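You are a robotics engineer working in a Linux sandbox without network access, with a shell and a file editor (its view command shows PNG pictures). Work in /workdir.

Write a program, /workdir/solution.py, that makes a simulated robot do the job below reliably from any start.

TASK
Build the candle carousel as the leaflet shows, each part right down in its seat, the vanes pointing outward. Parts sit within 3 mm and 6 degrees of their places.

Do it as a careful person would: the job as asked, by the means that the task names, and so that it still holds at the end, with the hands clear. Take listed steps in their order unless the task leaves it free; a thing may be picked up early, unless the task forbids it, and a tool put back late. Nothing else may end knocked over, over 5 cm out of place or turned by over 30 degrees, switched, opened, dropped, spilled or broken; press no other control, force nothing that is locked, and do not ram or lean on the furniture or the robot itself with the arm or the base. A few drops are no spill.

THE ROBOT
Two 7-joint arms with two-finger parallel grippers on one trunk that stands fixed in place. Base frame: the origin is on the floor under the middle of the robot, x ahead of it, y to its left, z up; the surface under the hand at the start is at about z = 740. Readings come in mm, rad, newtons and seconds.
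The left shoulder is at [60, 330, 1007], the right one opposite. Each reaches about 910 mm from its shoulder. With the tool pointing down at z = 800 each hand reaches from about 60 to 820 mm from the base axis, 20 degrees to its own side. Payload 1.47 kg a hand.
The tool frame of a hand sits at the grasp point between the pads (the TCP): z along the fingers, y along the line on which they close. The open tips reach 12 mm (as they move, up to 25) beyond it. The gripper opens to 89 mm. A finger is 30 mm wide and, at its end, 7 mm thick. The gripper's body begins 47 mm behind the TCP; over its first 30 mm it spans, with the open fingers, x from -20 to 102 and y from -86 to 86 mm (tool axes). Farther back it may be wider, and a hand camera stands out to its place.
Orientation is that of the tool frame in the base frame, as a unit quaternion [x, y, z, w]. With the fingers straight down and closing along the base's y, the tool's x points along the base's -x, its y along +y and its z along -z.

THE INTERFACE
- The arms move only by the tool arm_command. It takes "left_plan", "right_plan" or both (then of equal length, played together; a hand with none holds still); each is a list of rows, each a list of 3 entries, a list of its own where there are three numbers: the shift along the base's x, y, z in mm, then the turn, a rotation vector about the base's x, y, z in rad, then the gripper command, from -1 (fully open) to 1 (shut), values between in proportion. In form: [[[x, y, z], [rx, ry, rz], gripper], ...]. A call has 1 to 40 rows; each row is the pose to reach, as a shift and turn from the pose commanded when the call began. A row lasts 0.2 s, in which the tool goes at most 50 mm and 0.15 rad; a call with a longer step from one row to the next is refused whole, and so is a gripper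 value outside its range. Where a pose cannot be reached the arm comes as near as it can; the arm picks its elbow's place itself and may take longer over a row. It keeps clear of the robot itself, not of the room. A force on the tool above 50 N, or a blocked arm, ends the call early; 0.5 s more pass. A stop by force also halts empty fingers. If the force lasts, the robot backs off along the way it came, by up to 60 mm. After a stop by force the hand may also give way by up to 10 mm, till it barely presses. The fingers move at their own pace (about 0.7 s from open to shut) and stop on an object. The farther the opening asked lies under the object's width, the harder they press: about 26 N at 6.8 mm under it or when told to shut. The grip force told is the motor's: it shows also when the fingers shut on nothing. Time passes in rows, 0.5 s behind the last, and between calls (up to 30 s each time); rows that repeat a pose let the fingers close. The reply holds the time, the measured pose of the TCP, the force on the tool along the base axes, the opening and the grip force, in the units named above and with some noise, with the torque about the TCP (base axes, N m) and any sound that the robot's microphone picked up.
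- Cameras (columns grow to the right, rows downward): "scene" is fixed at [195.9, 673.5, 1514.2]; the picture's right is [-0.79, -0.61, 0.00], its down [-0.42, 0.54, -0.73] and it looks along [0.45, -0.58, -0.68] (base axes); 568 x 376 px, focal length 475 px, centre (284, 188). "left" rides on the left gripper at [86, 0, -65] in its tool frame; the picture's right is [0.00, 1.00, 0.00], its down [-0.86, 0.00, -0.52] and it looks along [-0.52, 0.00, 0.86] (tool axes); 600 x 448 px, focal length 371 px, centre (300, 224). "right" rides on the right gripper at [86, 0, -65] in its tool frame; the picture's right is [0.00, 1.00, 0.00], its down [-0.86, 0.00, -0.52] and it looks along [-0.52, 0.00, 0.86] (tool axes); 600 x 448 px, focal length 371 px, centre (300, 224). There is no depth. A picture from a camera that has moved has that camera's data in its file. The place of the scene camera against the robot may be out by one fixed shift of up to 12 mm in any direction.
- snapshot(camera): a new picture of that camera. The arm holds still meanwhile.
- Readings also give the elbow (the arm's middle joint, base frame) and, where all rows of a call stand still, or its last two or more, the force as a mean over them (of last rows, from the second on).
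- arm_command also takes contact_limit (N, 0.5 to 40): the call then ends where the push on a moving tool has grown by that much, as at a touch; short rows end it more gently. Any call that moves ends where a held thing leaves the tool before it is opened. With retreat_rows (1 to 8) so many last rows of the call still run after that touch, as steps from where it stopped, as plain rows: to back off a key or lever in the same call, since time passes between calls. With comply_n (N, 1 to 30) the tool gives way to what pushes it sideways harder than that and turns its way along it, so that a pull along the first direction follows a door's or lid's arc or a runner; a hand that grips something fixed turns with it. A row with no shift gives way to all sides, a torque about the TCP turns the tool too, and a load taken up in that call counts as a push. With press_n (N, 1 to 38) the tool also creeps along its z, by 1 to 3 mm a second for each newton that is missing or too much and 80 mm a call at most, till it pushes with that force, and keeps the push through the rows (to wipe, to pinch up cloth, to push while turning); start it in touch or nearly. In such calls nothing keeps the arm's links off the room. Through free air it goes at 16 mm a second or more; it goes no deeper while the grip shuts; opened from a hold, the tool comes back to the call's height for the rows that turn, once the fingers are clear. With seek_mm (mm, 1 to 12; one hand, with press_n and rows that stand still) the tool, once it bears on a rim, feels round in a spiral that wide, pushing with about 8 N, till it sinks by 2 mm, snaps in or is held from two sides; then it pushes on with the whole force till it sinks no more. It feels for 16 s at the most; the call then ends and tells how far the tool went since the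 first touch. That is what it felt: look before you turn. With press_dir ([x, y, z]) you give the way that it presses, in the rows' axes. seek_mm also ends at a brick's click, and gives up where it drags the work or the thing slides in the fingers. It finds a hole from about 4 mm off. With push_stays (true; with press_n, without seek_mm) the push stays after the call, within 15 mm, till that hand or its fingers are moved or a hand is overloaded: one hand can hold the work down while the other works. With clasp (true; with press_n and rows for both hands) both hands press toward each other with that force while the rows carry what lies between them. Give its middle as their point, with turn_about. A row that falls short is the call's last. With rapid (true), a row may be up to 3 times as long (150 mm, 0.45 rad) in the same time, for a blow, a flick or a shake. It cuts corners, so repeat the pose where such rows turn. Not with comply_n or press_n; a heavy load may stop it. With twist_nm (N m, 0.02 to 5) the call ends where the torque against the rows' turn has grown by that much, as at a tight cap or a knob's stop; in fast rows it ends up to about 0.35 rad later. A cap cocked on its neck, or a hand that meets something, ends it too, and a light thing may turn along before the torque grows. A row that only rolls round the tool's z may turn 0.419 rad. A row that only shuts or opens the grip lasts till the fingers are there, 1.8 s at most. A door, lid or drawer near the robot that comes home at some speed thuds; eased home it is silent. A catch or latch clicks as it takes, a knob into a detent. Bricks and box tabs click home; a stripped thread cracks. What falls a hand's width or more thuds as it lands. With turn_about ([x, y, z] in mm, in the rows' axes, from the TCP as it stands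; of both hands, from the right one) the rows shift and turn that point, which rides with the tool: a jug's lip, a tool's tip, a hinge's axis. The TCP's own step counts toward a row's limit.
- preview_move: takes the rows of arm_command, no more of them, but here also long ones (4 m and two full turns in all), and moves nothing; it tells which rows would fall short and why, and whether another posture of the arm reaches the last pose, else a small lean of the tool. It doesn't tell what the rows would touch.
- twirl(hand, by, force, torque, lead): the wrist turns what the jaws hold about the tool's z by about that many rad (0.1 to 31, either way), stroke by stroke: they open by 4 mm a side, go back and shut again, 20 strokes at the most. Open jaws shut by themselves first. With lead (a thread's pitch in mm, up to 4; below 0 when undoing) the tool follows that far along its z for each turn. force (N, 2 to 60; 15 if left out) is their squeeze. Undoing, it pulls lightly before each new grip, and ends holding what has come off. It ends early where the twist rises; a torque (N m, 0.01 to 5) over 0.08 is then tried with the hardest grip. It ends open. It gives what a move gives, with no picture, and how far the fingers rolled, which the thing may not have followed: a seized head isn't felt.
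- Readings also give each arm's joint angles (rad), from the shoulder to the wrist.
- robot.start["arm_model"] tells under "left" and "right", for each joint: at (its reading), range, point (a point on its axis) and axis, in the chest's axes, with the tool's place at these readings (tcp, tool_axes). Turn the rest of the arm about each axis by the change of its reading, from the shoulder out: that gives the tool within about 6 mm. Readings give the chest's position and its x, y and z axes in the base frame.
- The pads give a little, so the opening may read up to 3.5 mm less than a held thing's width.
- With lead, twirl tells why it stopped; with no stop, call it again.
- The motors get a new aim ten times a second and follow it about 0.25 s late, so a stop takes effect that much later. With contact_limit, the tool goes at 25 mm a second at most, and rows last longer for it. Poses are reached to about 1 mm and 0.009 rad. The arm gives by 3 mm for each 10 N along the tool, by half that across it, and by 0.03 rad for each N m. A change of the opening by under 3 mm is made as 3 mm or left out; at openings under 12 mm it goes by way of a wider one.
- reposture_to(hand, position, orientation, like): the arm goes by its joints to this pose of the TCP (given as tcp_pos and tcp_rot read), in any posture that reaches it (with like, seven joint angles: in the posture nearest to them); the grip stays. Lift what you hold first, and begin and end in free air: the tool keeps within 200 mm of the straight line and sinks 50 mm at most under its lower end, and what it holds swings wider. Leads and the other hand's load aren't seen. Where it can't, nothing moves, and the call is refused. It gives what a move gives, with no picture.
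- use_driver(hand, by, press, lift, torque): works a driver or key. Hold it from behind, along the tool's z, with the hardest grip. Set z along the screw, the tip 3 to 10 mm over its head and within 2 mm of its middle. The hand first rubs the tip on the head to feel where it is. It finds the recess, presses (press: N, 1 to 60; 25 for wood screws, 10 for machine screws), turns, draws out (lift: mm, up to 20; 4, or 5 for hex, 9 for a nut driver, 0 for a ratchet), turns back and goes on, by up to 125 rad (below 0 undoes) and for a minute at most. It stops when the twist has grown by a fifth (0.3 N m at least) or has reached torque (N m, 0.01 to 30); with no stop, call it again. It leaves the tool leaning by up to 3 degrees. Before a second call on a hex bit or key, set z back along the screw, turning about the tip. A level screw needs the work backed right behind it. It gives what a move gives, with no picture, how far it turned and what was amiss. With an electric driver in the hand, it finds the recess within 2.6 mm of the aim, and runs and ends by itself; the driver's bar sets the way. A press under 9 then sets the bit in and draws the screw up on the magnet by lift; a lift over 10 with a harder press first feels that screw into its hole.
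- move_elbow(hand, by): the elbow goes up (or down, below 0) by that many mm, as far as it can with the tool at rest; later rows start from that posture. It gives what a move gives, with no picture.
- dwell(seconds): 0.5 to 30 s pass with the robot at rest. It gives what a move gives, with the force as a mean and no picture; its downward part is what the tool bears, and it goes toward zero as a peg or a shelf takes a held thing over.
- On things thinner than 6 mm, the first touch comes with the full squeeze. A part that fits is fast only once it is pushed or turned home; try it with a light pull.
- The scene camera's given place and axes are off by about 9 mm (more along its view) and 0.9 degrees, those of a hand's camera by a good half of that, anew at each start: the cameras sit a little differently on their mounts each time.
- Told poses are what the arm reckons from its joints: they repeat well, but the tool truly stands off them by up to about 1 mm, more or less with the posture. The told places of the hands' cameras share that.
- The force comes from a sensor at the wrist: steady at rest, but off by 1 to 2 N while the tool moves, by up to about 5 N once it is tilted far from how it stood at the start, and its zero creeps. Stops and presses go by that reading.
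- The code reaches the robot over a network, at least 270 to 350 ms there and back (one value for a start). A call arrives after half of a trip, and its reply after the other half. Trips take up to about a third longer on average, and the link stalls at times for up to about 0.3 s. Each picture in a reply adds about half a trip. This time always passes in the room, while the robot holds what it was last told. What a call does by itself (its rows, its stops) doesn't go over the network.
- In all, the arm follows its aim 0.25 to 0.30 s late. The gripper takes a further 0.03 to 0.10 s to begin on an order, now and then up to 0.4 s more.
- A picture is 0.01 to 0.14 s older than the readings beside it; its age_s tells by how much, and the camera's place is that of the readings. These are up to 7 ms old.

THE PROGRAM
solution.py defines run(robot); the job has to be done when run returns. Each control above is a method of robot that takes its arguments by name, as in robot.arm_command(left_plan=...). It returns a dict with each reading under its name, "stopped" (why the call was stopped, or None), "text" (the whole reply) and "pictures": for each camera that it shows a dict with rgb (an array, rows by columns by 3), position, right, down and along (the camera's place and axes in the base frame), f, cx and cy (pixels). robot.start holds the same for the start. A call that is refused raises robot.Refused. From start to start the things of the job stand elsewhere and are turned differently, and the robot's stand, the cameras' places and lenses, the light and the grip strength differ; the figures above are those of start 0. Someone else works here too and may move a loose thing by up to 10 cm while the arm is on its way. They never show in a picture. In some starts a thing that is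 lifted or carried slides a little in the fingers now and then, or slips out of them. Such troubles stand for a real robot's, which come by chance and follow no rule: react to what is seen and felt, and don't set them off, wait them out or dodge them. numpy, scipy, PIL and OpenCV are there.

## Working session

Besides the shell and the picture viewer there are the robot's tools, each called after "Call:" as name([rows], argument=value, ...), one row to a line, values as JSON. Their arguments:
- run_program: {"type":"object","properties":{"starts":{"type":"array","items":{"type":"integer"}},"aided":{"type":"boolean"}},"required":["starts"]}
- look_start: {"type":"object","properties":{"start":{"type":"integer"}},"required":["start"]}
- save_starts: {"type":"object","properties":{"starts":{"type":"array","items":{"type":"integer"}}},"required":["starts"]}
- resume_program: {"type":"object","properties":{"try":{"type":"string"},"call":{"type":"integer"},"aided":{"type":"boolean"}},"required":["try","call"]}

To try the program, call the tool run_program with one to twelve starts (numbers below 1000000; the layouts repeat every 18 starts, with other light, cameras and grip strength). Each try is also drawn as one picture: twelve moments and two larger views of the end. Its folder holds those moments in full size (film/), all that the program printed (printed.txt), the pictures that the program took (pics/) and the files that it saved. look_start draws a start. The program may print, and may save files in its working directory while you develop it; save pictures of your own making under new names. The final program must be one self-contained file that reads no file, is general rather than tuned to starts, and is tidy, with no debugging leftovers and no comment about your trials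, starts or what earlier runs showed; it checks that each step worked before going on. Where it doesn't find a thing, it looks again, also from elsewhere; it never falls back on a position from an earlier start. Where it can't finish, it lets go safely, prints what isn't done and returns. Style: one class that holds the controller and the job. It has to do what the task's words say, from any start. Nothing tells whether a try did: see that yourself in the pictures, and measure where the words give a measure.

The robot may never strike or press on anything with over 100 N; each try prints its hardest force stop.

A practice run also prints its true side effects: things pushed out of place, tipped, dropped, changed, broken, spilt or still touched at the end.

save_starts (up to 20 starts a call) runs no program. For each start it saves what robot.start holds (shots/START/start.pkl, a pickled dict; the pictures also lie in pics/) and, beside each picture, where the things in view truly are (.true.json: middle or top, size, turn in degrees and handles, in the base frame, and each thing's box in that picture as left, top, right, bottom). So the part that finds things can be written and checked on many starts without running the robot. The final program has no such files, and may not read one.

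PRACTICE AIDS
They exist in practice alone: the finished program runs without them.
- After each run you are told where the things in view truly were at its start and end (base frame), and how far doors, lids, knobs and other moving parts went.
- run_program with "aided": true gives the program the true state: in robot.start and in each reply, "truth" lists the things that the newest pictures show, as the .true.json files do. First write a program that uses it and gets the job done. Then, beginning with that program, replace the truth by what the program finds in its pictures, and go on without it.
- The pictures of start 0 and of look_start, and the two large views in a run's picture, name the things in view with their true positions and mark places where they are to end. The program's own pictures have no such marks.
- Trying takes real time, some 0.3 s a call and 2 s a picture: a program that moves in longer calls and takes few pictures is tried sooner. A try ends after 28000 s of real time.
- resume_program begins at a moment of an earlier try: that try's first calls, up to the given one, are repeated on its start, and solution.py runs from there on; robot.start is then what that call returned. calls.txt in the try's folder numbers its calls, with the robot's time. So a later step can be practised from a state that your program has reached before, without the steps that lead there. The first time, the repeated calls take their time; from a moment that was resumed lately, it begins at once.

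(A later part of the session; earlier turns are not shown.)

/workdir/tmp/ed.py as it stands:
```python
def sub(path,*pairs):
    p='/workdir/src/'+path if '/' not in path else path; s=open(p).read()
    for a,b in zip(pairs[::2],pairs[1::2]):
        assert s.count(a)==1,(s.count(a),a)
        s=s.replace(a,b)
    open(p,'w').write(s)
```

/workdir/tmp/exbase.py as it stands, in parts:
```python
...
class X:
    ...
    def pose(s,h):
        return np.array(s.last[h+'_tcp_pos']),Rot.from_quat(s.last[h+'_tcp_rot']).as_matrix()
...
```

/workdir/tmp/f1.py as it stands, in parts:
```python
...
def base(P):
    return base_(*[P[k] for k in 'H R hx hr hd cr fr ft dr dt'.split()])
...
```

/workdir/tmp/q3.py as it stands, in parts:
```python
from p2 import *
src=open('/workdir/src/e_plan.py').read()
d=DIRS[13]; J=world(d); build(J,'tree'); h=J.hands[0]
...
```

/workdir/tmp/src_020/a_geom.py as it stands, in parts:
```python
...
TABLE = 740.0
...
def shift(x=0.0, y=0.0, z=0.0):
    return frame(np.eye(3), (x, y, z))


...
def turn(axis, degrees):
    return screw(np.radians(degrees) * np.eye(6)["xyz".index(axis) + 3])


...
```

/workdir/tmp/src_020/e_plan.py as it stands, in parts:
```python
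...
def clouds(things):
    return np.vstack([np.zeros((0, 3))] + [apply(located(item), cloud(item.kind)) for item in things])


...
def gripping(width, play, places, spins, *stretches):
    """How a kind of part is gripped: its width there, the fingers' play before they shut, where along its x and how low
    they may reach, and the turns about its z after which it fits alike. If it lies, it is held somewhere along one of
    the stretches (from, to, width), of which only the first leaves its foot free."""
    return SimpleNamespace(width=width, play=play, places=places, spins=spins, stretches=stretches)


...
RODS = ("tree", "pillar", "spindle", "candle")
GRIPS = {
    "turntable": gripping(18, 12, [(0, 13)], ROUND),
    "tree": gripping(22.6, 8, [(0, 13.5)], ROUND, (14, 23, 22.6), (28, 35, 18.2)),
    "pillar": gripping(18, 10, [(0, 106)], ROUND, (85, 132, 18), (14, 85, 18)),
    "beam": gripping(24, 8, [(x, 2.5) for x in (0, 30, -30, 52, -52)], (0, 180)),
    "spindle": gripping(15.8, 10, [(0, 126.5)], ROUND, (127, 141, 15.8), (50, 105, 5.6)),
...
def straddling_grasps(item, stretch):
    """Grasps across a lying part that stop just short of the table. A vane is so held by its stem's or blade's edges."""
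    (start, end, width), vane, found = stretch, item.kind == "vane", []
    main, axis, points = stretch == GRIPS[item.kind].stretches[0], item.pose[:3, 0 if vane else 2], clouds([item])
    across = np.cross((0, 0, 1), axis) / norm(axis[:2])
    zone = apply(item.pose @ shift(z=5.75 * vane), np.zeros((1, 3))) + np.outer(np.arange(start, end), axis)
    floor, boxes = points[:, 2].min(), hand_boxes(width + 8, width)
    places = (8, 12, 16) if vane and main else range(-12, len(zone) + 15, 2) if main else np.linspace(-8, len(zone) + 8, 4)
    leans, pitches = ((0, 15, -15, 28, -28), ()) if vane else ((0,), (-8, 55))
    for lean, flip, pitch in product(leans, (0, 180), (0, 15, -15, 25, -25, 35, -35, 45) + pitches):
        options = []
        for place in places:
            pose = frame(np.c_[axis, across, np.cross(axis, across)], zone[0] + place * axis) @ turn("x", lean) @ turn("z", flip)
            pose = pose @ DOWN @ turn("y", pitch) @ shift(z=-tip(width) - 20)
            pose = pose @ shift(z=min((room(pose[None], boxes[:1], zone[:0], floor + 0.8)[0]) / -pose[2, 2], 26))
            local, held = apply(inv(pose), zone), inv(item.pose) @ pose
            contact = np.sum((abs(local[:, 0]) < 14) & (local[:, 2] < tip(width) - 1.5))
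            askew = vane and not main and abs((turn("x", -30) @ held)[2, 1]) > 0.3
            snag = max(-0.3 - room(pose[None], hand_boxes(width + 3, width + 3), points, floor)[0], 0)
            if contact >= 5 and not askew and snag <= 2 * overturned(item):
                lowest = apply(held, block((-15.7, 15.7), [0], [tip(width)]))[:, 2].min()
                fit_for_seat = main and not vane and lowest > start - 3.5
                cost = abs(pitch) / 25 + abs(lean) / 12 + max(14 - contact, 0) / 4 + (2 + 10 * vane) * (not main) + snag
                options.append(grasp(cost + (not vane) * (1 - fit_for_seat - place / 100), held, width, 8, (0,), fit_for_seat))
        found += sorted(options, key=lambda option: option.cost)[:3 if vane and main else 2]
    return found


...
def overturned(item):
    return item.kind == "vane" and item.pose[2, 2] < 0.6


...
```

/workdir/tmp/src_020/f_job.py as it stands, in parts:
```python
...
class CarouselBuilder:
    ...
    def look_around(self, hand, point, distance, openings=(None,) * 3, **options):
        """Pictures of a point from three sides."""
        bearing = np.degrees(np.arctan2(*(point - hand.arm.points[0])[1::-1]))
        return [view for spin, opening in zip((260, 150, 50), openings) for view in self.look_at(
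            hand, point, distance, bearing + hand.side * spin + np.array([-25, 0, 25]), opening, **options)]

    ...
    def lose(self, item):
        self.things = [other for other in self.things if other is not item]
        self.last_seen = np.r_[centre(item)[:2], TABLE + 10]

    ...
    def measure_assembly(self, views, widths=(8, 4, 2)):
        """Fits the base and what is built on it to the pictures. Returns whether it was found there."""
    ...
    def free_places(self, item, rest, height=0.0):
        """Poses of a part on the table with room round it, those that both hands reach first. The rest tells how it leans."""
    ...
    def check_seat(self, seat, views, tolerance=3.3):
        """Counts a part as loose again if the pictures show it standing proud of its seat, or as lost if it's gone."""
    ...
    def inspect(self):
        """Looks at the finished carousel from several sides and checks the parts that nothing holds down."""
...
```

```bash
cd /workdir; sed -n 1,400p src/f_job.py
```

```text
# ---------------------------------------------------------------- the job

class CarouselBuilder:
    """Moves the arms, keeps track of the things on the table and builds the carousel."""

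    def __init__(self, robot):
        self.robot, self.readings = robot, robot.start
        chest = frame(np.transpose(robot.start["chest axes"]), robot.start["chest position"])
        self.hands = [self.make_hand(name, chest) for name in SIDE]
        self.things, self.table, self.base, self.last_seen = [], None, None, None
        self.floor, self.drawn_in, self.failures = TALLEST, False, Counter()
        self.seats = [SimpleNamespace(kind=kind, on=on, rims=rims, pose=pose, part=None)
                      for kind, on, rims, poses in STEPS for pose in poses]

    def make_hand(self, name, chest):
        hand = thing("hand", None, pieces=[])
        hand.name, hand.side, hand.arm = name, SIDE[name], read_arm(self.robot.start["arm_model"][name], chest)
        hand.camera, hand.white = thing("camera", MOUNT, hand, []), None
        hand.grip, hand.parked, hand.way_out, hand.load, hand.plan = -1.0, False, None, None, None
        self.read(hand)
        hand.aim = hand.pose
        return hand

    def note(self, *words):
        pass

    # ------------------------------------------------------------ moving

    def read(self, hand):
        position, orientation, angles, hand.opening = (
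            self.readings[f"{hand.name}_{key}"] for key in ("tcp_pos", "tcp_rot", "joint angles", "opening"))
        hand.pose, hand.angles = frame(Rotation.from_quat(orientation).as_matrix(), position), np.array(angles)

    def check_load(self, hand):
        if hand.load and hand.opening < min(hand.plan.grasp.width, GRIPS[hand.load.kind].width) - 4.5:
            item, hand.load = hand.load, None
            self.lose(item)
            raise RuntimeError(f"the {item.kind} slipped out of the fingers")

    def follow(self, hand, poses, **options):
        """Takes the tool through the poses, one a row. Returns whether it was stopped on the way."""
        batch = 40 if options else 20
        for first in range(0, len(poses), batch):
            rows = np.array(poses[first:first + batch])
            plan = [[step[:3].tolist(), step[3:].tolist(), hand.grip] for step in gap(hand.aim, rows)]
            self.readings = self.robot.arm_command(**{hand.name + "_plan": plan}, **options)
            self.read(hand)
            lag, stopped = gap(rows[-1], hand.pose), self.readings["stopped"]
            astray = stopped or norm(lag[:3]) > 9 or norm(lag[3:]) > 0.03
            hand.aim = hand.pose if astray else between(rows[-1], hand.pose, 0.25)
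            if astray and "as was asked" not in str(stopped):
                self.note("astray", hand.name, lag, stopped or self.readings["text"][-250:])
            self.check_load(hand)
            if astray:
                return True
        return False

    def line(self, hand, goal, step=30.0, **options):
        way = gap(hand.aim, goal)
        count = int(max(norm(way[:3]) / step, norm(way[3:]) / 0.1)) + 1
        return self.follow(hand, [between(hand.aim, goal, (k + 1) / count) for k in range(count)], **options)

    def set_grip(self, hand, opening):
        hand.grip = float(np.clip(1 - opening / 44.5, -1, 1))
        self.follow(hand, [hand.aim])

    def back_out(self, hand):
        """Leaves a tight spot the way that was planned for it."""
        goal, hand.way_out = hand.way_out, None
        if goal is not None:
            self.line(hand, goal, 10)

    def obstacles(self, *ignored):
        ignored += tuple(hand.load for hand in self.hands)
        return clouds([item for item in self.things if not any(item is other for other in ignored)])

    def clearance(self, hand, angles, boxes, points):
        """The room that the arm, the gripper and its load have in each posture."""
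        poses = forward(hand.arm, angles)[0]
        result = np.minimum(room(poses, boxes, points, self.floor), link_room(hand.arm, angles, points))
        if hand.load:
            result = np.minimum(result, room(poses @ hand.load.pose, part_boxes(hand.load.kind), points, self.floor))
        return result

    def routes(self, hand, goal):
        """Paths in joint angles from here to a goal: straight, or lifted and drawn in at either end."""
        lifts = ((0, 0), (50, 0), (110, 20), (110, 90), (180, 60), (200, 150), (280, 220))
        ends = []
        for pose, angles in ((hand.pose, hand.angles), (forward(hand.arm, goal[None])[0][0], goal)):
            inward = hand.arm.points[0, :2] - pose[:2, 3]
            poses = np.array([shift(*inward / norm(inward) * pull, up) @ pose for up, pull in lifts[1:]])
            raised, reached = inverse(hand.arm, hand.side, poses, np.tile(angles, (len(poses), 1)))
            ends.append([(0, angles)] + [(sum(lift), q) for lift, q, ok in zip(lifts[1:], raised, reached) if ok])
        for (_, first), (_, second) in sorted(product(*ends), key=lambda pair: pair[0][0] + pair[1][0]):
            corners = [hand.angles, first, second, goal]
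            yield np.vstack([np.linspace(a, b, int(abs(b - a).max() / 0.004) + 2) for a, b in zip(corners, corners[1:])])

    def route(self, hand, angles, opening):
        """Tool poses along the shortest path to a posture that keeps clear of all known things."""
        boxes, points = hand_boxes(max(hand.opening, opening), min(hand.opening, opening)), self.obstacles()
        at_ends = self.clearance(hand, np.array([hand.angles, angles]), boxes, points)
        most, best = -9, None
        for path in self.routes(hand, angles):
            poses = forward(hand.arm, path)[0]
            checks = spaced(poses, 14, 0.1)
            away = norm(poses[checks, None, :3, 3] - poses[[0, -1], :3, 3], axis=2)
            needed = np.minimum((at_ends - 1 + away / 8).min(1), 15)
            spare = (self.clearance(hand, path[checks], boxes, points) - needed).min()
            if spare > most:
                most, best = spare, poses
            if spare >= 0:
                break
        if best is None:
            raise RuntimeError("there is no clear way for the arm")
        return list(best[spaced(best, 42, 0.125)])

    def go(self, hand, goal, angles=None, opening=None):
        """Goes to a pose through free air, and changes to the planned posture if the arm ends in another."""
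        if angles is None:
            angles = inverse(hand.arm, hand.side, goal[None])[0][0]
        poses = self.route(hand, angles, opening or hand.opening)[:-1] + [goal]
        if opening:
            hand.grip = float(np.clip(1 - opening / 44.5, -1, 1))
        hand.parked = False
        if self.follow(hand, poses):
            if self.readings["stopped"]:
                raise RuntimeError("the arm was stopped on its way")
            self.follow(hand, self.route(hand, angles, hand.opening)[:-1] + [goal])
        elbows = forward(hand.arm, np.array([hand.angles, angles]))[2][:, 3]
        miss = norm(gap(goal, hand.pose)[:3])
        if miss < 60 and (miss > 3 or norm(elbows[0] - elbows[1]) > 60 or abs(hand.angles - angles).max() > 0.9):
            self.note("reposture", hand.name, miss, norm(elbows[0] - elbows[1]), hand.angles - angles)
            with suppress(self.robot.Refused):
                self.readings = self.robot.reposture_to(hand=hand.name, position=goal[:3, 3].tolist(), like=angles.tolist(),
                                                        orientation=Rotation.from_matrix(goal[:3, :3]).as_quat().tolist())
                self.read(hand)
                hand.aim = between(goal, hand.pose, 0.5)
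                self.check_load(hand)
        if norm(gap(goal, hand.pose)[:3]) > 8:
            raise RuntimeError("the arm fell short of its goal")

    def park(self, hand):
        if not hand.parked:
            self.go(hand, shift(340, 460 * hand.side, 1090) @ turn("z", 100 * hand.side) @ DOWN)
            hand.parked = True

    def travel(self, hand, goal, angles=None, opening=None):
        """Goes to a pose with the other arm out of the way."""
        for other in self.hands:
            if other is not hand:
                self.park(other)
        self.go(hand, goal, angles, opening)

    def assess(self, hand, ways, boxes, points):
        """Costs of ways (each a row of tool poses), infinite where one is out of reach or blocked; and their first postures."""
        wrists = (ways @ shift(z=-247))[..., :3, 3]
        shoulders = np.array([other.arm.points[0, :2] for other in self.hands])
        usable = ((hand.side * ways[..., 1, 3] > -240) & (wrists[..., 0] > 175) & (wrists[..., 2] > TABLE + 70)
                  & (norm(wrists[..., None, :2] - shoulders, axis=-1).min(-1) > 195)).all(1)
        angles = np.zeros(ways.shape[:2] + (7,))
        if usable.any():
            solved, reached = inverse(hand.arm, hand.side, ways[usable].reshape(-1, 4, 4))
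            angles[usable] = solved.reshape(-1, ways.shape[1], 7)
            usable[usable] = reached.reshape(-1, ways.shape[1]).all(1)
        usable &= np.ptp(angles, axis=1).max(1) < 1.0
        costs = np.where(usable, awkwardness(angles).max(1), np.inf)
        for k in np.flatnonzero(usable):
            free = room(ways[k], boxes, points).min() if room(ways[k], boxes, points[:0], self.floor).min() > 0 else -np.inf
            free = min(free, link_room(hand.arm, angles[k], points).min()) if free > -SQUEEZE else free
            costs[k] += max(8 - free, 0) ** 2 / 16 + RISKY * (free < 0) if free > -SQUEEZE else np.inf
        return costs, angles[:, 0]

    # ------------------------------------------------------------ looking

    def snap(self, hand):
        picture = self.robot.snapshot(camera=hand.name)["pictures"][hand.name]
        rgb = picture["rgb"].astype(np.float32)
        if hand.white is None:
            hand.white = np.median(rgb[(rgb.min(2) > 70) & (np.ptp(rgb, axis=2) < 0.17 * rgb.max(2))], 0)
        axes = Rotation.from_matrix(np.c_[picture["right"], picture["down"], picture["along"]]).as_matrix()
        return SimpleNamespace(hand=hand, tool=frame(axes @ MOUNT[:3, :3].T, hand.pose[:3, 3]), layers={},
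                               image=cv2.GaussianBlur(rgb, (0, 0), 0.6) * (TABLE_GREY / hand.white),
                               fingers=thing("fingers", np.eye(4), hand, fingers(hand.opening)))

    def view_from(self, hand, poses, opening=None):
        """Takes a picture from the best of some tool poses. Returns a list, which is empty if none of them will do."""
        points = self.obstacles()
        costs, angles = self.assess(hand, poses[:, None], hand_boxes(max(hand.opening, opening or 0) + 20, 0), points)
        if hand.load:
            costs[room(poses @ hand.load.pose, part_boxes(hand.load.kind), points, self.floor) < 15] = np.inf
        best = np.argmin(costs + 0.5 * norm(angles - hand.angles, axis=1))
        if np.isinf(costs[best]):
            return []
        self.travel(hand, poses[best], angles[best], opening)
        return [self.snap(hand)]

    def look_at(self, hand, point, distance, spins, opening=None, pitches=(-15, 0, 20, 40)):
        back = shift(*-distance * np.array([-0.42, 0, 0.91]) - MOUNT[:3, 3])
        poses = [shift(*point) @ turn("z", spin) @ DOWN @ turn("y", pitch) @ back for spin in spins for pitch in pitches]
        return self.view_from(hand, np.array(poses), opening)

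    def look_around(self, hand, point, distance, openings=(None,) * 3, **options):
        """Pictures of a point from three sides."""
        bearing = np.degrees(np.arctan2(*(point - hand.arm.points[0])[1::-1]))
        return [view for spin, opening in zip((260, 150, 50), openings) for view in self.look_at(
            hand, point, distance, bearing + hand.side * spin + np.array([-25, 0, 25]), opening, **options)]

    def sweep(self, hand, stations):
        return [view for x, y, yaw, pitch in stations for view in self.view_from(hand, np.array(
            [shift(x - back, y * hand.side, 1065) @ turn("z", yaw * hand.side) @ DOWN @ turn("y", pitch) for back in (0, 30)]), 89)]

    def survey(self):
        """Looks the table over, measures how the cameras sit on the hands and finds all things."""
        views = []
        for stations in STATIONS:
            for hand in self.hands:
                own = self.sweep(hand, stations)
                fit(own, [freedom(hand.camera, 8, 1)], ["fingers"], [], (40, 20, 8))
                views += own
            self.table = table_top(views)
            found = guesses(views, "base", shift(), 90, {}, self.table)
            if found:
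                break
        else:
            raise RuntimeError("the base wasn't found")
        self.base = thing("base", found[0][1])
        for hand in self.hands[::-1]:
            views += self.look_around(hand, self.base.pose[:3, 3] + (0, 0, 22), 320, (12, 34, 18))
        self.calibrate(views, (14, 8, 4))
        self.things = discover(views, {"base": 1}, [], self.table)
        if not self.things:
            raise RuntimeError("the base wasn't found")
        self.base = self.things[0]
        self.complete(views)
        self.calibrate(views, (4, 2, 2))
        self.complete(views)
        if self.missing(PARTS | FIXTURES):
            self.complete(views + [view for hand in self.hands for view in self.sweep(hand, STATIONS[1])])
        self.floor = TABLE

    def calibrate(self, views, widths):
        free = [freedom(hand.camera, 8, 1) for hand in self.hands] + [freedom(self.base, (10, 10, 0), (0, 0, 5))]
        traces = fit(views, free, ["fingers", self.base], self.things, widths)
        self.note("calibration", support(traces, self.base), [gap(MOUNT, hand.camera.pose) for hand in self.hands])

    def missing(self, counts):
        lacking = {kind: count - sum(item.kind == kind for item in self.things) for kind, count in counts.items()}
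        return {kind: count for kind, count in lacking.items() if count > 0}

    def complete(self, views):
        for counts in (PARTS, FIXTURES):
            self.things += discover(views, self.missing(counts), self.things, self.table)
        self.note("missing", self.missing(PARTS | FIXTURES))

    def lose(self, item):
        self.things = [other for other in self.things if other is not item]
        self.last_seen = np.r_[centre(item)[:2], TABLE + 10]

    def search(self):
        """Looks for the parts whose places aren't known: first where one was last seen, then all over the table."""
        views = []
        for stations in (None, *STATIONS):
            if stations:
                views += [view for hand in self.hands for view in self.sweep(hand, stations)]
            elif self.last_seen is not None:
                views += self.look_around(self.hands[int(self.last_seen[1] < 0)], self.last_seen, 340, (89,) * 3)
            if views:
                self.things += discover(views, self.missing(PARTS), self.things, self.table, fallen=True)
            self.note("SEARCH", self.missing(PARTS), self.things[-1].kind, gap(np.eye(4), located(self.things[-1])))
            if not self.missing(PARTS):
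                break
        self.last_seen = None

    def loose(self, kind):
        return [item for item in self.things if item.kind == kind and item.parent is None]

    def assembly(self):
        return [item for item in self.things if lineage(item)[-1] is self.base]

    def measure_assembly(self, views, widths=(8, 4, 2)):
        """Fits the base and what is built on it to the pictures. Returns whether it was found there."""
        self.base.pose = shift(z=TABLE - self.base.pose[2, 3]) @ self.base.pose
        built, free = self.assembly(), [freedom(self.base, (2, 2, 0.4), (0, 0, 1))]
        for seat in self.seats:
            if seat.part and seat.kind in PLAY:
                seat.part.pose = frame(upright(seat.part.pose)[:3, :3], seat.pose[:3, 3])
                free.append(freedom(seat.part, *PLAY[seat.kind]))
        shares = np.array([support(traces, item) for traces in [fit(views, free, built, self.things, widths)] for item in built])
        self.note("assembly", shares[:, 0] @ shares[:, 1] / max(shares[:, 1].sum(), 1), int(shares[:, 1].sum()),
                  *[gap(f.pivot @ f.rest, f.item.pose) for f in free if f.item.kind in ("base", "hub")])
        return shares[:, 0] @ shares[:, 1] >= 0.35 * shares[:, 1].sum()

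    def find_base_again(self, hand):
        """Looks for the base from high up after it has been moved."""
        self.note("BASE LOST")
        self.back_out(hand)
        lowest = min(hand.pose[2, 3] - 25, *clouds([hand.load] if hand.load else [])[:, 2])
        self.line(hand, shift(z=max(TALLEST + 10 - lowest, 0)) @ hand.aim, 15)
        self.floor = TALLEST
        try:
            views = self.look_around(hand, self.base.pose[:3, 3] + (0, 0, 22), 450)
        finally:
            self.floor = TABLE
        built = self.assembly()
        others = [item for item in self.things if item.parent is None and item is not self.base]
        for item in discover(views, {"base": 1}, others, self.table) if views else []:
            self.base.pose = upright(item.pose) @ turn("z", 180 * (item.pose[:3, 0] @ built[0].pose[:3, 0] < 0))
        if not views or not self.measure_assembly(views, (14, 7, 3, 2)):
            raise RuntimeError("the base wasn't found again")

    def measure_load(self, hand, views, keep=False, plain=False):
        """Fits the held part to the pictures, both as it was held and as if it had slid. Returns whether it has slid."""
        item = hand.load
        start, axis, fits = item.pose, item.pose[:3, 2], []
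        pivot = shift(z=tip(hand.opening) - 10) @ turn("y", np.degrees(np.arctan2(-axis[0], -axis[2])))
        spin = 3 if item.kind in ("turntable", "hub") else 0.3
        for shifts, wide in (((0.4, 0.3, 0.05), plain), ((2, 0.3, 2), True)):
            item.pose = start
            free = freedom(item, shifts, (0.3, 2.5 if wide else 1, spin), pivot)
            share, length = support(fit(views, [free], [item], self.things, (16,) * wide + (8, 4, 2)), item)
            fits.append((share, length, item.pose))
        self.note("load", item.kind, *[x for share, length, pose in fits for x in (share, length, gap(inv(pivot) @ start, inv(pivot) @ pose))])
        slid = fits[1][0] * min(fits[1][1], fits[0][1]) > (fits[0][0] + 0.1) * fits[0][1]
        share, length, pose = fits[int(slid)]
        item.pose = start if keep else pose
        if plain and item.kind == "spindle":
            align_tip(views[-1], item, pivot)
            self.note("tip", gap(pose, item.pose))
        if share < 0.3 and length > 30:
            raise RuntimeError(f"the {item.kind} lies askew in the fingers")
        return slid

    def show_load(self, hand):
        """Measures the held part against the bare table, where its far end shows clearly."""
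        end = (inv(hand.camera.pose) @ hand.load.pose)[:3, 3]
        pixels = project(end) + np.vstack([circle(12, 6), circle(30, 12)])
        others, poses = [item for item in self.things if item is not hand.load], []
        for x, y, z in product(range(-180, 181, 45), range(-225, 226, 45), (0, 60)):
            view = SimpleNamespace(hand=hand, tool=shift(x, y, z) @ hand.aim)
            eye, aim = apply(located(hand.camera, view), np.array([0 * end, end]))
            behind = eye + (aim - eye) * (eye[2] - TABLE) / max(eye[2] - aim[2], 1)
            if on_table(self.table, behind, 30) and not first_hits(view, others, pixels)[2].any():
                poses.append(view.tool)
        for view in self.view_from(hand, np.array(poses)) if poses else []:
            self.measure_load(hand, [view], plain=True)

    def measure_seated(self, seat, views):
        """How well a part shows in its seat, in how many points, and the pose in which it fits the pictures best."""
        item = seat.part
        start = item.pose
        free = freedom(item, (0.4, 0.4, 3), (3, 3, 2) if seat.kind in ("vane", "hub") else (1, 1, 1))
        share, length = support(fit(views, [free], [item], self.things, (10, 5, 2)), item)
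        measured, item.pose = item.pose, start
        self.note("SEATED", seat.kind, share, length, gap(start, measured))
        return share, length, measured

    # ------------------------------------------------------------ planning

    def carrier(self, seat):
        return next(item for item in self.assembly() if item.kind == seat.on)

    def seat_pose(self, seat):
        return located(self.carrier(seat)) @ seat.pose

    def empty_cups(self):
        return [self.seat_pose(seat) for seat in self.seats if seat.kind == "candle" and not seat.part]

    def assess_visits(self, hand, goals, option, *ignored):
        """Costs of going to each goal along the fingers, to take a part there or leave it, and of lifting from there."""
        ways = np.stack([goals @ shift(z=-back) for back in (HOVER, 50, 25, 0)] + [shift(z=LIFT) @ goals], 1)
        return self.assess(hand, ways, hand_boxes(option.width + option.play, option.width), self.obstacles(*ignored))

    def assess_seat(self, hand, seat, held, *ignored):
        """Costs of putting a part into a seat in each of its spins, with the tool at this pose in the part's frame."""
        grip = GRIPS[seat.kind]
        goals = np.array([self.seat_pose(seat) @ turn("z", spin) @ held for spin in grip.spins])
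        ways = np.stack([shift(z=hover_height(seat) * share) @ goals for share in (1, 0.6, 0.3, 0)]
                        + [goals @ shift(z=-back) for back in (30, RETREAT)], 1)
        points, mouth = self.obstacles(*ignored), (self.seat_pose(seat) @ shift(z=seat.rims[0] + 20))[:3, 3]
        costs, angles = self.assess(hand, ways, hand_boxes(grip.width + 6, grip.width), points)
        points = points[points[:, 2] > mouth[2] - 8]
        for k in np.flatnonzero(costs < np.inf):
            costs[k] += 4 * (distance(points, (ways[k, 2] @ MOUNT)[:3, 3], mouth) < 6)
        return costs, angles

    def cheapest(self, item, options, onward):
        """The cheapest hand and grasp for a part, given a function that tells the costs of where it may go then."""
        best = SimpleNamespace(cost=np.inf)
        for option, hand in product(options, self.hands):
            cost = option.cost + (hand.side * centre(item)[1] < 0) + self.failures[item.kind, hand.name, round(option.cost)]
            if cost < best.cost - 0.3 and norm(centre(item)[:2] - hand.arm.points[0, :2]) < 900:
                poses = np.array([turn("z", spin) @ option.pose for spin in option.spins])
                picks, starts = self.assess_visits(hand, item.pose @ poses, option, item)
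                if cost + picks.min() < best.cost:
                    places, ends = onward(hand, option)
                    totals = cost + picks[:, None] + places + 0.12 * (
                        norm(starts[:, None] - ends, axis=2) + norm(starts - hand.angles, axis=1)[:, None])
                    k, end = np.unravel_index(totals.argmin(), totals.shape)
```

```bash
cd /workdir; sed -n 400,800p src/f_job.py
```

```text
                    k, end = np.unravel_index(totals.argmin(), totals.shape)
                    if totals[k, end] < best.cost:
                        best = SimpleNamespace(cost=totals[k, end], hand=hand, item=item, grasp=option, held=poses[k],
                                               angles=starts[k], end=end, origin=item.pose)
        return best

    def plan_seating(self, items, seats):
        """A plan to put one of the parts into one of the seats: the first that is cheap enough, or else the cheapest."""
        best = SimpleNamespace(cost=np.inf)
        for seat, item in product(seats, items):
            options = [option for option in grasps(item) if option.fit_for_seat]
            plan = self.cheapest(item, options, lambda hand, option: self.assess_seat(hand, seat, option.pose, item))
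            plan.seat = seat
            best = min(best, plan, key=lambda other: other.cost)
            if best.cost < DEAR:
                break
        return best

    def may_go_straight(self, item):
        """Whether a part can be taken in a grasp that would do for a seat within reach."""
        options = [option for option in grasps(item) if option.fit_for_seat]
        return self.cheapest(item, options, lambda hand, option: (np.zeros(1), hand.angles[None])).cost < np.inf

    def free_places(self, item, rest, height=0.0):
        """Poses of a part on the table with room round it, those that both hands reach first. The rest tells how it leans."""
        points, own = self.obstacles(item)[::5, :2], apply(rest, cloud(item.kind))
        level = shift(*-apply(rest, middle(item.kind)[None])[0, :2], TABLE + height - own[:, 2].min()) @ rest
        spots = [np.array(spot, float) for spot in product(range(400, 701, 30), range(-540, 541, 30))]
        spots = np.array([spot for spot in spots if on_table(self.table, spot, 75)])
        clear = np.array([min(norm(points - spot, axis=1).min() - np.ptp(cloud(item.kind), axis=0).max() / 2, 50) for spot in spots])
        chosen = []
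        for k in np.argsort(norm(spots - (480, 0), axis=1) + 150 * (abs(spots[:, 1]) > 230) - 6 * clear):
            if clear[k] > 10 and len(chosen) < 5 and all(norm(spots[k] - spot) > 90 for spot in chosen):
                chosen.append(spots[k])
        return [np.array([shift(*spot) @ turn("z", yaw) @ level for yaw in range(0, 360, 45)]) for spot in chosen]

    def relay_places(self, item):
        """Where a part may be put to take it anew: rows of poses that differ in their heading."""
        as_it_lies = self.free_places(item, item.pose) if item.pose[2, 2] < 0.9 or item.kind not in RODS else []
        if overturned(item):
            # Let go flat, or with its blade's tip on the table, a vane settles the usual way up.
            usual = RESTS["vane"][-1][0]
            turned = [poses[2:7] for poses in as_it_lies]
            return self.free_places(item, usual, 5) + self.free_places(item, turn("y", 65) @ usual, 2) + turned
        if item.kind == "tree":
            # A tree stands safely on an empty candle cup, with its peg inside.
            return [np.array([cup @ shift(z=2) @ turn("z", yaw) for yaw in ROUND]) for cup in self.empty_cups()] + as_it_lies
        return (self.free_places(item, shift()) if item.kind == "candle" else []) + as_it_lies

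    def plan_relay(self, item, seats):
        """A plan to move a part that can't go straight into a seat to a place from which it can."""
        options, start, tumbling, best = grasps(item), item.pose, overturned(item), SimpleNamespace(cost=np.inf)
        for targets in self.relay_places(item):
            onward = [0] if tumbling else []
            for item.pose in [] if tumbling else targets[:1] if item.kind in RODS and targets[0, 2, 2] > 0.9 else targets:
                onward.append(self.plan_seating([item], seats[:1]).cost)
            item.pose = start

            def put_down(hand, option):
                costs, angles = self.assess_visits(hand, targets @ option.pose, option, item)
                return costs + onward, angles
            if min(onward) < 16 and (plan := self.cheapest(item, options, put_down)).cost < best.cost:
                plan.target, plan.tumbling, best = targets[plan.end] @ plan.grasp.pose @ inv(plan.held), tumbling, plan
            if best.cost < 1.5 * DEAR:
                break
        return best

    def plan_drag(self, goals, move, option, *dragged):
        """The hand, the goal and the posture over it that suit best to shift things from there by a move, and that move."""
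        least, best = np.inf, None
        for hand in self.hands:
            costs, angles = self.assess_visits(hand, goals, option)
            for share in (1, 0.66, 0.33):
                if (usable := costs < np.inf).any():
                    costs[usable] += self.assess_visits(hand, shift(*share * move) @ goals[usable], option, *dragged)[0] / 3
            if costs.min() < least:
                least, best = costs.min(), (hand, goals[costs.argmin()], angles[costs.argmin()], move)
        return best

    # ------------------------------------------------------------ handling

    def refit(self, item, views, widths):
        """Fits a loose part to the pictures. Returns whether the last of them shows it."""
        lying = item.kind == "vane" or item.pose[2, 2] < 0.95
        lean = 2.5 if lying else 0.7 * (item.kind == "spindle")
        free = freedom(item, (4, 4, 0.3 * lying), (lean, lean, 5))
        fit(views, [free], [item], self.things, widths)
        fitted = item.pose
        share, length = support(fit(views[-1:], [freedom(item, 0.7, 0.7)], [item], self.things, (5, 2)), item)
        self.note("refit", item.kind, round(share, 2), length, gap(free.pivot @ free.rest, fitted), gap(fitted, item.pose)[:3])
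        item.pose = fitted
        if share < 0.3 and length > 15:
            self.lose(item)
            raise RuntimeError(f"the {item.kind} has been moved")

    def pick(self, plan):
        hand, item, option = plan.hand, plan.item, plan.grasp
        hand.plan = plan
        self.travel(hand, item.pose @ plan.held @ shift(z=-HOVER), plan.angles, option.width + option.play)
        views = [self.snap(hand)]
        self.refit(item, views, (14, 7, 3, 2))
        hand.way_out = hand.aim
        for back, step in ((22, 12), (0, 4)):
            if self.line(hand, item.pose @ plan.held @ shift(z=-back), step, contact_limit=4):
                raise RuntimeError(f"the fingers met something beside the {item.kind}")
            views.append(self.snap(hand))
            self.refit(item, views, (7, 3, 2))
        standing = inv(hand.pose) @ item.pose
        self.set_grip(hand, 0)
        self.note("gripped", item.kind, hand.opening, gap(inv(plan.held), standing))
        if not min(option.width, GRIPS[item.kind].width) - 3.5 < hand.opening < option.width + (2 if option.fit_for_seat else 6):
            self.set_grip(hand, option.width + option.play)
            self.lose(item)
            raise RuntimeError(f"the grip on the {item.kind} isn't right")
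        # The pads centre the part and turn it flat to them; within their plane it stays as it stood.
        pads = shift(z=tip(option.width) - 8)
        offset = gap(np.eye(4), inv(pads) @ standing @ plan.held @ pads) * (1, 0, 1, 0, 1, 0)
        plan.origin = item.pose
        item.pose, item.parent, hand.load = pads @ screw(offset) @ inv(plan.held @ pads), hand, item
        hand.way_out = shift(z=LIFT) @ hand.aim
        self.back_out(hand)

    def release(self, hand, pose, parent=None, play=6):
        item, hand.load = hand.load, None
        item.pose, item.parent = pose, parent
        self.set_grip(hand, max(hand.opening, hand.plan.grasp.width) + play)
        hand.way_out = hand.aim @ shift(z=-RETREAT)

    def set_down(self, hand, target, tumbling=False):
        """Leaves the held part at a pose. One that then tumbles has to be looked for."""
        item, goal = hand.load, target @ inv(hand.load.pose)
        self.travel(hand, shift(z=LIFT) @ goal)
        hand.way_out = hand.aim
        if not self.line(hand, shift(z=12) @ goal, 5, contact_limit=3):
            self.line(hand, shift(z=-2) @ goal, 1.5, contact_limit=2.5)
        self.release(hand, target, play=16 if tumbling else 6)
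        if tumbling:
            self.lose(item)
        self.back_out(hand)

    def over(self, hand, seat, height, aside=shift()):
        """The tool pose that holds the part so high over its seat."""
        return self.seat_pose(seat) @ aside @ shift(z=height) @ hand.plan.spin @ inv(hand.load.pose)

    def offset(self, hand, seat):
        """Where the held part is, seen from its seat."""
        return (inv(self.seat_pose(seat)) @ located(hand.load))[:3, 3]

    def hover(self, hand, seat):
        """Brings the held part over its seat and measures both. Returns the picture."""
        for _ in range(3):
            costs, angles = self.assess_seat(hand, seat, inv(hand.load.pose))
            if np.isinf(costs.min()):
                costs, angles = self.assess_seat(hand, seat, hand.plan.held)
            k = np.argmin(costs + 0.12 * norm(angles - hand.angles, axis=1))
            if np.isinf(costs[k]):
                raise RuntimeError(f"the {seat.kind}'s seat can't be reached")
            hand.plan.spin = turn("z", GRIPS[seat.kind].spins[k])
            self.travel(hand, self.over(hand, seat, hover_height(seat)), angles[k])
            if seat.kind == "spindle":
                self.show_load(hand)
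                self.travel(hand, self.over(hand, seat, hover_height(seat)), angles[k])
            views = [self.snap(hand)]
            slid = self.measure_load(hand, views, keep=seat.kind == "spindle")
            if not self.measure_assembly(views, (14, 7, 3, 2)):
                self.find_base_again(hand)
            elif not (slid and seat.kind == "spindle"):
                return views
        raise RuntimeError(f"the {seat.kind} and its seat can't be measured")

    def enter(self, hand, seat, rim):
        """Feels for the hole at one of a seat's rims. Returns the offset from the seat's axis at which the part went in."""
        sight = (inv(self.seat_pose(seat)) @ located(hand.camera))[:3, 3] - self.offset(hand, seat)
        along = sight[:2] / norm(sight[:2])
        lean = 0 if rim == seat.rims[0] else 1 / (seat.rims[0] - rim)
        for k, (ahead, across) in enumerate(FEELING):
            x, y = ahead * along + across * along[::-1] * (-1, 1)
            aside = screw(np.array([x, y, rim, lean * y, -lean * x, 0])) @ shift(z=-rim)
            self.line(hand, self.over(hand, seat, rim + 3, aside), 2, **({} if k else {"contact_limit": 4}))
            above = self.offset(hand, seat)
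            self.line(hand, self.over(hand, seat, rim - 6, aside), 1, contact_limit=6)
            height = self.offset(hand, seat)[2] - rim
            self.note("try", seat.kind, (ahead, across), above - (x, y, rim + 3), self.offset(hand, seat) - (x, y, rim))
            if height < -4:
                return aside
            if height > 0.8:
                # The part hangs lower than it seemed, which means farther along the line of sight.
                hand.load.pose = hand.load.pose @ shift(*-hand.plan.spin[:3, :3].T @ sight * height / sight[2])
            self.line(hand, shift(z=3 - min(height, 0)) @ hand.aim, 3)
        return None

    def insert(self, hand, seat, views):
        """Lowers the held part through the rims of its seat. Returns whether it has gone down to the bottom."""
        spindle, aside = seat.kind == "spindle", shift()
        hand.way_out = hand.aim
        for rim in seat.rims:
            first = rim == seat.rims[0]
            self.line(hand, self.over(hand, seat, rim + (6 if first else 30), aside), 5, contact_limit=6)
            views = views[:1] + [self.snap(hand)]
            if self.measure_load(hand, views[1:], keep=spindle) and spindle and first:
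                return False
            if not self.measure_assembly(views[1:] + views[:1]):
                return False
            aside = self.enter(hand, seat, rim)
            if aside is None:
                return False
        for limit in (3, 7, 14):
            self.line(hand, self.over(hand, seat, -4, aside), 1.2, contact_limit=limit)
            self.note("DOWN", seat.kind, self.offset(hand, seat))
            if self.offset(hand, seat)[2] < 1.5:
                break
        found = self.measure_assembly([self.snap(hand)])
        offset = self.offset(hand, seat)
        return found and norm(offset[:2]) < 5 and offset[2] < min(seat.rims[-1] - 3, 8)

    def place(self, hand, seat):
        """Puts the held part into a seat and checks that it sits right down in it."""
        for _ in range(3):
            if self.insert(hand, seat, self.hover(hand, seat)):
                break
            self.note("AGAIN", seat.kind)
            self.back_out(hand)
            self.show_load(hand)
        else:
            raise RuntimeError(f"the {seat.kind} doesn't go into its seat")
        seat.part = hand.load
        self.release(hand, seat.pose @ hand.plan.spin, self.carrier(seat))
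        views = [self.snap(hand)]
        self.back_out(hand)
        views.append(self.snap(hand))
        self.measure_assembly(views)
        self.check_seat(seat, views)

    def check_seat(self, seat, views, tolerance=3.3):
        """Counts a part as loose again if the pictures show it standing proud of its seat, or as lost if it's gone."""
        share, length, measured = self.measure_seated(seat, views)
        gone, proud = share < 0.2, measured[2, 3] - seat.pose[2, 3] > tolerance + 1.5 * (seat.kind == "vane") and share > 0.5
        if length > 40 and (gone or proud):
            item, seat.part = seat.part, None
            item.pose, item.parent = located(item.parent) @ measured, None
            if gone:
                self.lose(item)
            raise RuntimeError(f"a {seat.kind} isn't right down in its seat")

    def draw_base_in(self, towards):
        """Slides the base a little nearer to a shoulder, by an empty candle cup. Returns whether there was room for it."""
        built = self.assembly()
        others = self.obstacles(*built)
        others = others[others[:, 2] < TABLE + 50, :2] - self.base.pose[:2, 3]
        moves = sorted(np.vstack([circle(44, 24), circle(30, 24)]), key=lambda move: norm(self.base.pose[:2, 3] + move - towards))
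        moves = [move for move in moves if move[0] < -20 and norm(others - move, axis=1).min() > 121]
        if not moves or not self.empty_cups():
            return False
        cup = max(self.empty_cups(), key=lambda pose: pose[:2, 3] @ moves[0])
        goals = np.array([cup @ shift(z=-33) @ turn("z", spin) @ other.pose for other in square_grasps("candle")[:7] for spin in ROUND])
        plan = self.plan_drag(goals, moves[0], grasp(0, None, 23, 7, ROUND), *built)
        if not plan:
            return False
        hand, goal, angles, move = plan
        self.note("DRAG", hand.name, 0, moves[0])
        held = inv(self.base.pose) @ goal
        self.travel(hand, goal @ shift(z=-HOVER), angles, 30)
        if not self.measure_assembly([self.snap(hand)], (14, 7, 3, 2)):
            self.find_base_again(hand)
            return True
        hand.way_out = hand.aim
        if self.line(hand, self.base.pose @ held, 5, contact_limit=4):
            raise RuntimeError("the fingers met something beside the cup")
        self.set_grip(hand, 0)
        before, self.drawn_in = hand.pose[:2, 3], True
        self.line(hand, shift(*move) @ hand.aim, 3, contact_limit=15)
        self.base.pose = shift(*hand.pose[:2, 3] - before) @ self.base.pose
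        self.set_grip(hand, 30)
        hand.way_out = hand.aim @ shift(z=-HOVER)
        self.back_out(hand)
        if not self.measure_assembly([self.snap(hand)], (24, 12, 6, 3, 2)):
            self.find_base_again(hand)
        return True

    def plan_push(self, item):
        """The hand, its start behind a part, the posture over that and the move that best get the part into the open."""
        points, own = self.obstacles(item), clouds([item])
        low, heart = own[:, 2].min(), own[:, :2].mean(0)
        near = KDTree(points[(points[:, 2] > low + 3) & (points[:, 2] < own[:, 2].max() + 20), :2])

        def cost(move):
            gaps = near.query(own[:, :2] + np.outer(np.linspace(0.2, 1, 5), move)[:, None])[0]
            return (150 * (gaps < 2).mean(1).max() - min(gaps[-1].min(), 35) + norm(move) / 10
                    + (norm(heart + move - (450, 0)) / 100) ** 3)
        moves = [move for move in np.vstack([circle(45, 24), circle(90, 24)]) if on_table(self.table, own[:, :2] + move, 30).all()]
        for move in sorted(moves, key=cost)[:32]:
            way = move / norm(move)
            start = heart + way * (((own[:, :2] - heart) @ way).min() - 20)
            behind = shift(*start, low + 2.5) @ turn("z", np.degrees(np.arctan2(way[1], way[0])))
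            goals = np.array([behind @ turn("z", spin) @ DOWN @ turn("y", pitch) @ shift(13 * np.sign(pitch), 0, -tip(0))
                              for spin in (0, 90, 180, 270) for pitch in (0, 20, -20, 40)])
            if plan := self.plan_drag(goals, move + 10 * way, grasp(0, None, 0, 0, ROUND), item):
                return plan
        raise RuntimeError(f"no {item.kind} can be reached and put in")

    def push_clear(self, item):
        """Pushes a part that lies too near other things, or too far away, into the open with shut fingers."""
        hand, goal, angles, move = self.plan_push(item)
        self.note("SLIDE", item.kind, hand.name, move, centre(item))
        self.travel(hand, goal @ shift(z=-HOVER), angles, 20)
        self.refit(item, [self.snap(hand)], (14, 7, 3, 2))
        self.set_grip(hand, 0)
        hand.way_out = hand.aim
        if not self.line(hand, goal, 4, contact_limit=3):
            self.line(hand, shift(*move) @ goal, 2, contact_limit=6)
            self.line(hand, between(hand.aim, goal, 0.08), 4)
            hand.way_out = hand.aim @ shift(z=-HOVER)
        self.lose(item)
        self.back_out(hand)

    # ------------------------------------------------------------ building

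    def put_in(self, kind):
        """Gets one more part of this kind into its seat, or at least prepares the way for that."""
        if not self.loose(kind) or self.last_seen is not None:
            self.search()
        items = sorted(self.loose(kind), key=lambda item: centre(item)[0] - 20 * centre(item)[2])
        if not items:
            raise RuntimeError(f"a {kind} can't be found")
        seats = [seat for seat in self.seats if seat.kind == kind and not seat.part]
        if kind != "vane":
            seats = [max(seats, key=lambda seat: self.seat_pose(seat)[0, 3])]
        plan = self.plan_seating(items, seats)
        shoulder = self.hands[int(centre(items[0])[1] < 0)].arm.points[0, :2]
        if kind == "candle" and plan.cost > 6 and not self.drawn_in and self.base.pose[0, 3] > 580 and self.draw_base_in(shoulder):
            return
        for item in items if plan.cost > (DEAR if kind == "candle" else RISKY) else []:
            relay = self.plan_relay(item, seats)
            if relay.cost < plan.cost:
                self.note("RELAY", kind, relay.hand.name, round(relay.cost, 1), relay.target[:3, 3])
                self.carry_out(relay, lambda: self.set_down(relay.hand, relay.target, relay.tumbling))
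                return
        if plan.cost < np.inf:
            self.note("PLAN", kind, plan.hand.name, round(plan.cost, 1), "pitch", round(np.degrees(np.arcsin(0.9999 * plan.held[2, 0]))))
            self.carry_out(plan, lambda: self.place(plan.hand, plan.seat))
        elif not (self.may_go_straight(items[0]) and self.base.pose[0, 3] > 560 and self.draw_base_in(shoulder)):
            self.push_clear(items[0])

    def carry_out(self, plan, put):
        """Picks a part and puts it somewhere. A hand and grasp that fail count as dearer from then on."""
        key = plan.item.kind, plan.hand.name, round(plan.grasp.cost)
        self.failures[key] += 1
        self.pick(plan)
        put()
        self.failures.clear()

    def let_go(self):
        """Leaves tight spots and puts down what a hand holds: where it came from, or on a free place."""
        for hand in self.hands:
            self.back_out(hand)
            if hand.load:
                self.set_down(hand, hand.plan.origin)

    def inspect(self):
        """Looks at the finished carousel from several sides and checks the parts that nothing holds down."""
        point = self.base.pose[:3, 3] + (0, 0, 100)
        views = [view for hand in self.hands[::-1] for view in self.look_around(hand, point, 340, (89,) * 3, pitches=(-30, -15, 0))]
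        self.measure_assembly(views)
        for seat in self.seats[::-1]:
            if seat.kind in ("vane", "candle", "tree"):
                self.check_seat(seat, views, 6.5)

    def build(self):
        """Works through the leaflet's steps, and has another go where something goes wrong."""
        setbacks = {}
        while True:
            kind = next((seat.kind for seat in self.seats if not seat.part), None)
            filled = sum(seat.part is not None for seat in self.seats)
            setbacks[filled] = setbacks.get(filled, -1) + 1
            if setbacks[filled] > 9:
                return
            try:
                self.let_go()
                if kind is None:
                    return self.inspect()
                self.put_in(kind)
            except (RuntimeError, self.robot.Refused) as trouble:
                self.note("TROUBLE", trouble)
                print("Setback:", trouble)

    def run(self):
        for step in (self.survey, self.build, self.let_go, *(partial(self.park, hand) for hand in self.hands)):
            try:
                if self.base or step != self.build:
                    step()
            except (RuntimeError, self.robot.Refused) as trouble:
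                self.note("TROUBLE", trouble)
                print("Stopped:", trouble)
        undone = [seat.kind for seat in self.seats if not seat.part]
        print("Not in their seats: " + ", ".join(undone) if undone else "The carousel is built.")


def run(robot):
    CarouselBuilder(robot).run()
```

```bash
cd /workdir/tmp; cat ed.py; cat s9.py; cat r3.sh; cat > e1.py <<'EOF'
from ed import sub
sub('e_plan.py',
 '''"beam": gripping(24, 8, [(x, 2.5) for x in (0, 30, -30, 52, -52)], (0, 180)),''',
 '''"beam": gripping(24, 8, [(x, 2.5) for x in (0, 30, -30, 52, -52)], (0, 180), (-30, 30, 14)),''',
 '''    (start, end, width), vane, found = stretch, item.kind == "vane", []
    main, axis, points = stretch == GRIPS[item.kind].stretches[0], item.pose[:3, 0 if vane else 2], clouds([item])
''',
 '''    (start, end, width), vane, rod, found = stretch, item.kind == "vane", item.kind in RODS, []
    main, axis, points = stretch == GRIPS[item.kind].stretches[0], item.pose[:3, 2 if rod else 0], clouds([item])
''',
 '''shift(z=5.75 * vane), np.zeros''', '''shift(z=0 if rod else 5.75 if vane else 7), np.zeros''',
 '''floor, boxes = points[:, 2].min(), hand_boxes''', '''floor, boxes = max(points[:, 2].min(), TABLE), hand_boxes''',
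 '''fit_for_seat = main and not vane and lowest''', '''fit_for_seat = main and rod and lowest''',
 '''cost + (not vane) * (1 - fit_for_seat''', '''cost + rod * (1 - fit_for_seat''',
 '''return item.kind == "vane" and item.pose[2, 2] < 0.6''', '''return item.kind not in RODS and item.pose[2, 2] < 0.6''')
sub('f_job.py',
 '''        if overturned(item):
            # Let go flat''', '''        if overturned(item) and item.kind == "beam":
            # Let go at a slant, the beam tips onto its broad side.
            return self.free_places(item, turn("x", 45), 14)
        if overturned(item):
            # Let go flat''',
 '''                return plan
        raise RuntimeError(f"no {item.kind} can be reached''', '''                return plan
        self.lose(item)
        raise RuntimeError(f"no {item.kind} can be reached''',
 '''(89,) * 3)
            if views:''', '''(89,) * 3)
                self.last_seen = None
                self.check_seats(views)
            if views:''',
 '''                break
        self.last_seen = None
''', '''                break
''',
 '''    def inspect(self):
        """Looks at the finished carousel from several sides and checks the parts that nothing holds down."""
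        point = self.base.pose[:3, 3] + (0, 0, 100)
        views = [view for hand in self.hands[::-1] for view in self.look_around(hand, point, 340, (89,) * 3, pitches=(-30, -15, 0))]
        self.measure_assembly(views)
        for seat in self.seats[::-1]:
            if seat.kind in ("vane", "candle", "tree"):
                self.check_seat(seat, views, 6.5)
''', '''    def inspect(self):
        """Looks at the finished carousel from several sides."""
        point, openings = self.base.pose[:3, 3] + (0, 0, 100), (89,) * 3
        self.check_seats([view for hand in self.hands[::-1] for view in self.look_around(hand, point, 340, openings, pitches=(-30, -15, 0))])
''',
 '''    def draw_base_in(self, towards):''', '''    def check_seats(self, views):
        """Checks the seated parts that nothing holds down, as far as the pictures show them."""
        if views and self.measure_assembly(views):
            for seat in self.seats[::-1]:
                if seat.part and seat.kind in ("vane", "candle", "tree"):
                    self.check_seat(seat, views, 6.5)

    def draw_base_in(self, towards):''')
EOF
python e1.py
```

```text
def sub(path,*pairs):
    p='/workdir/src/'+path if '/' not in path else path; s=open(p).read()
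    for a,b in zip(pairs[::2],pairs[1::2]):
        assert s.count(a)==1,(s.count(a),a)
        s=s.replace(a,b)
    open(p,'w').write(s)
"""offline test of the search for fallen parts: python s9.py [part parts] | one RUN n"""
from ov import *
import os
def cases():
    out=[]
    for d in sorted(glob.glob('/workdir/runs/01[5789]*')+glob.glob('/workdir/runs/02*')):
        if not os.path.exists(d+'/log.txt'): continue
        seen=set()
        for l in open(d+'/log.txt'):
            w=l.split()
            if len(w)>3 and w[3]=='SEARCH':
                n=int(w[1][1:]); D=[world(d,k) for k in(n-2,n-1,n)]
                if len({len(x['things']) for x in D})>1 or not D[0]['truth']: continue
                K=[thing(k,p) for k,p,h in D[-1]['things']]
                for kind,c in PARTS.items():
                    if sum(t.kind==kind for t in K)<c:
                        T=[t for x in D for t in x['truth'] if t['name'].endswith(kind)]
                        far=lambda t:min([norm(t['centre']-centre(o)) for o in K if o.kind==kind],default=99)
                        T=[t for t in T if far(t)>12]
                        if T:
                            t=max(T,key=far); key=(kind,*np.round(np.array(t['centre'])/12))
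                            if key not in seen: seen.add(key); out.append((d,n,kind,t))
    return out
if not os.path.exists('cases.pkl'): pickle.dump(cases(),open('cases.pkl','wb'))
C=pickle.load(open('cases.pkl','rb')); 
def run1(d,n,kind,t):
    D=[world(d,k) for k in(n-2,n-1,n)]; V=[mkview(x) for x in D]; K=[thing(k,p) for k,p,h in D[-1]['things']]; t0=time.time()
    F=discover(V,{kind:1},K,np.array([(300,-620),(1000,640)]),True)
    e=centre(F[0])-t['centre'] if F else None
    return F,V,K,'%s %s %d %s %s tilt %d: %s %s %.0fs'%('ok ' if F and norm(e)<(9 if kind=='vane' else 4) else 'BAD',d[14:],n,kind,np.array(t['centre']),t['tilt'],e.round(1) if F else None,(F[0].info,round(np.degrees(np.arccos(F[0].pose[2,2])))) if F else '',time.time()-t0)
if __name__=='__main__':
    if sys.argv[1]=='one':
        from ov2 import show,sheet
        c=[c for c in C if sys.argv[2] in c[0] and c[1]==int(sys.argv[3])][0]; F,V,K,s=run1(*c); print(s); sheet([show(v,K+F,F,1) for v in V])
    else:
        for c in C[int(sys.argv[1])::int(sys.argv[2])]:
            if len(sys.argv)<4 or c[2] in sys.argv[3:]: print(run1(*c)[3],flush=True)
export OMP_NUM_THREADS=1 OPENBLAS_NUM_THREADS=1; (python v3.py 0 1 2 3 4 5 6 7 > o1.txt & python v3.py 8 9 10 11 12 13 14 > o2.txt; wait); cat o1.txt o2.txt | grep -v '|'
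python - <<'F'
import re,numpy as np
D={}
for l in open('o1.txt').readlines()+open('o2.txt').readlines():
    if '|' in l:
        for p in l.strip().split('|'):
            m=re.match(r'(.*?) ([\d.]+) ([\d.]+)(?: e([\d.]+))?$',p); D.setdefault(m[1],[]).append([float(m[2]),float(m[3]),float(m[4] or 0)])
for k,v in D.items(): v=np.array(v); print(k,'score',v[:,0].min(),'share',v[:,1].min(),np.median(v[:,1]),'err',v[:,2].max(),np.median(v[:,2]))
F
```

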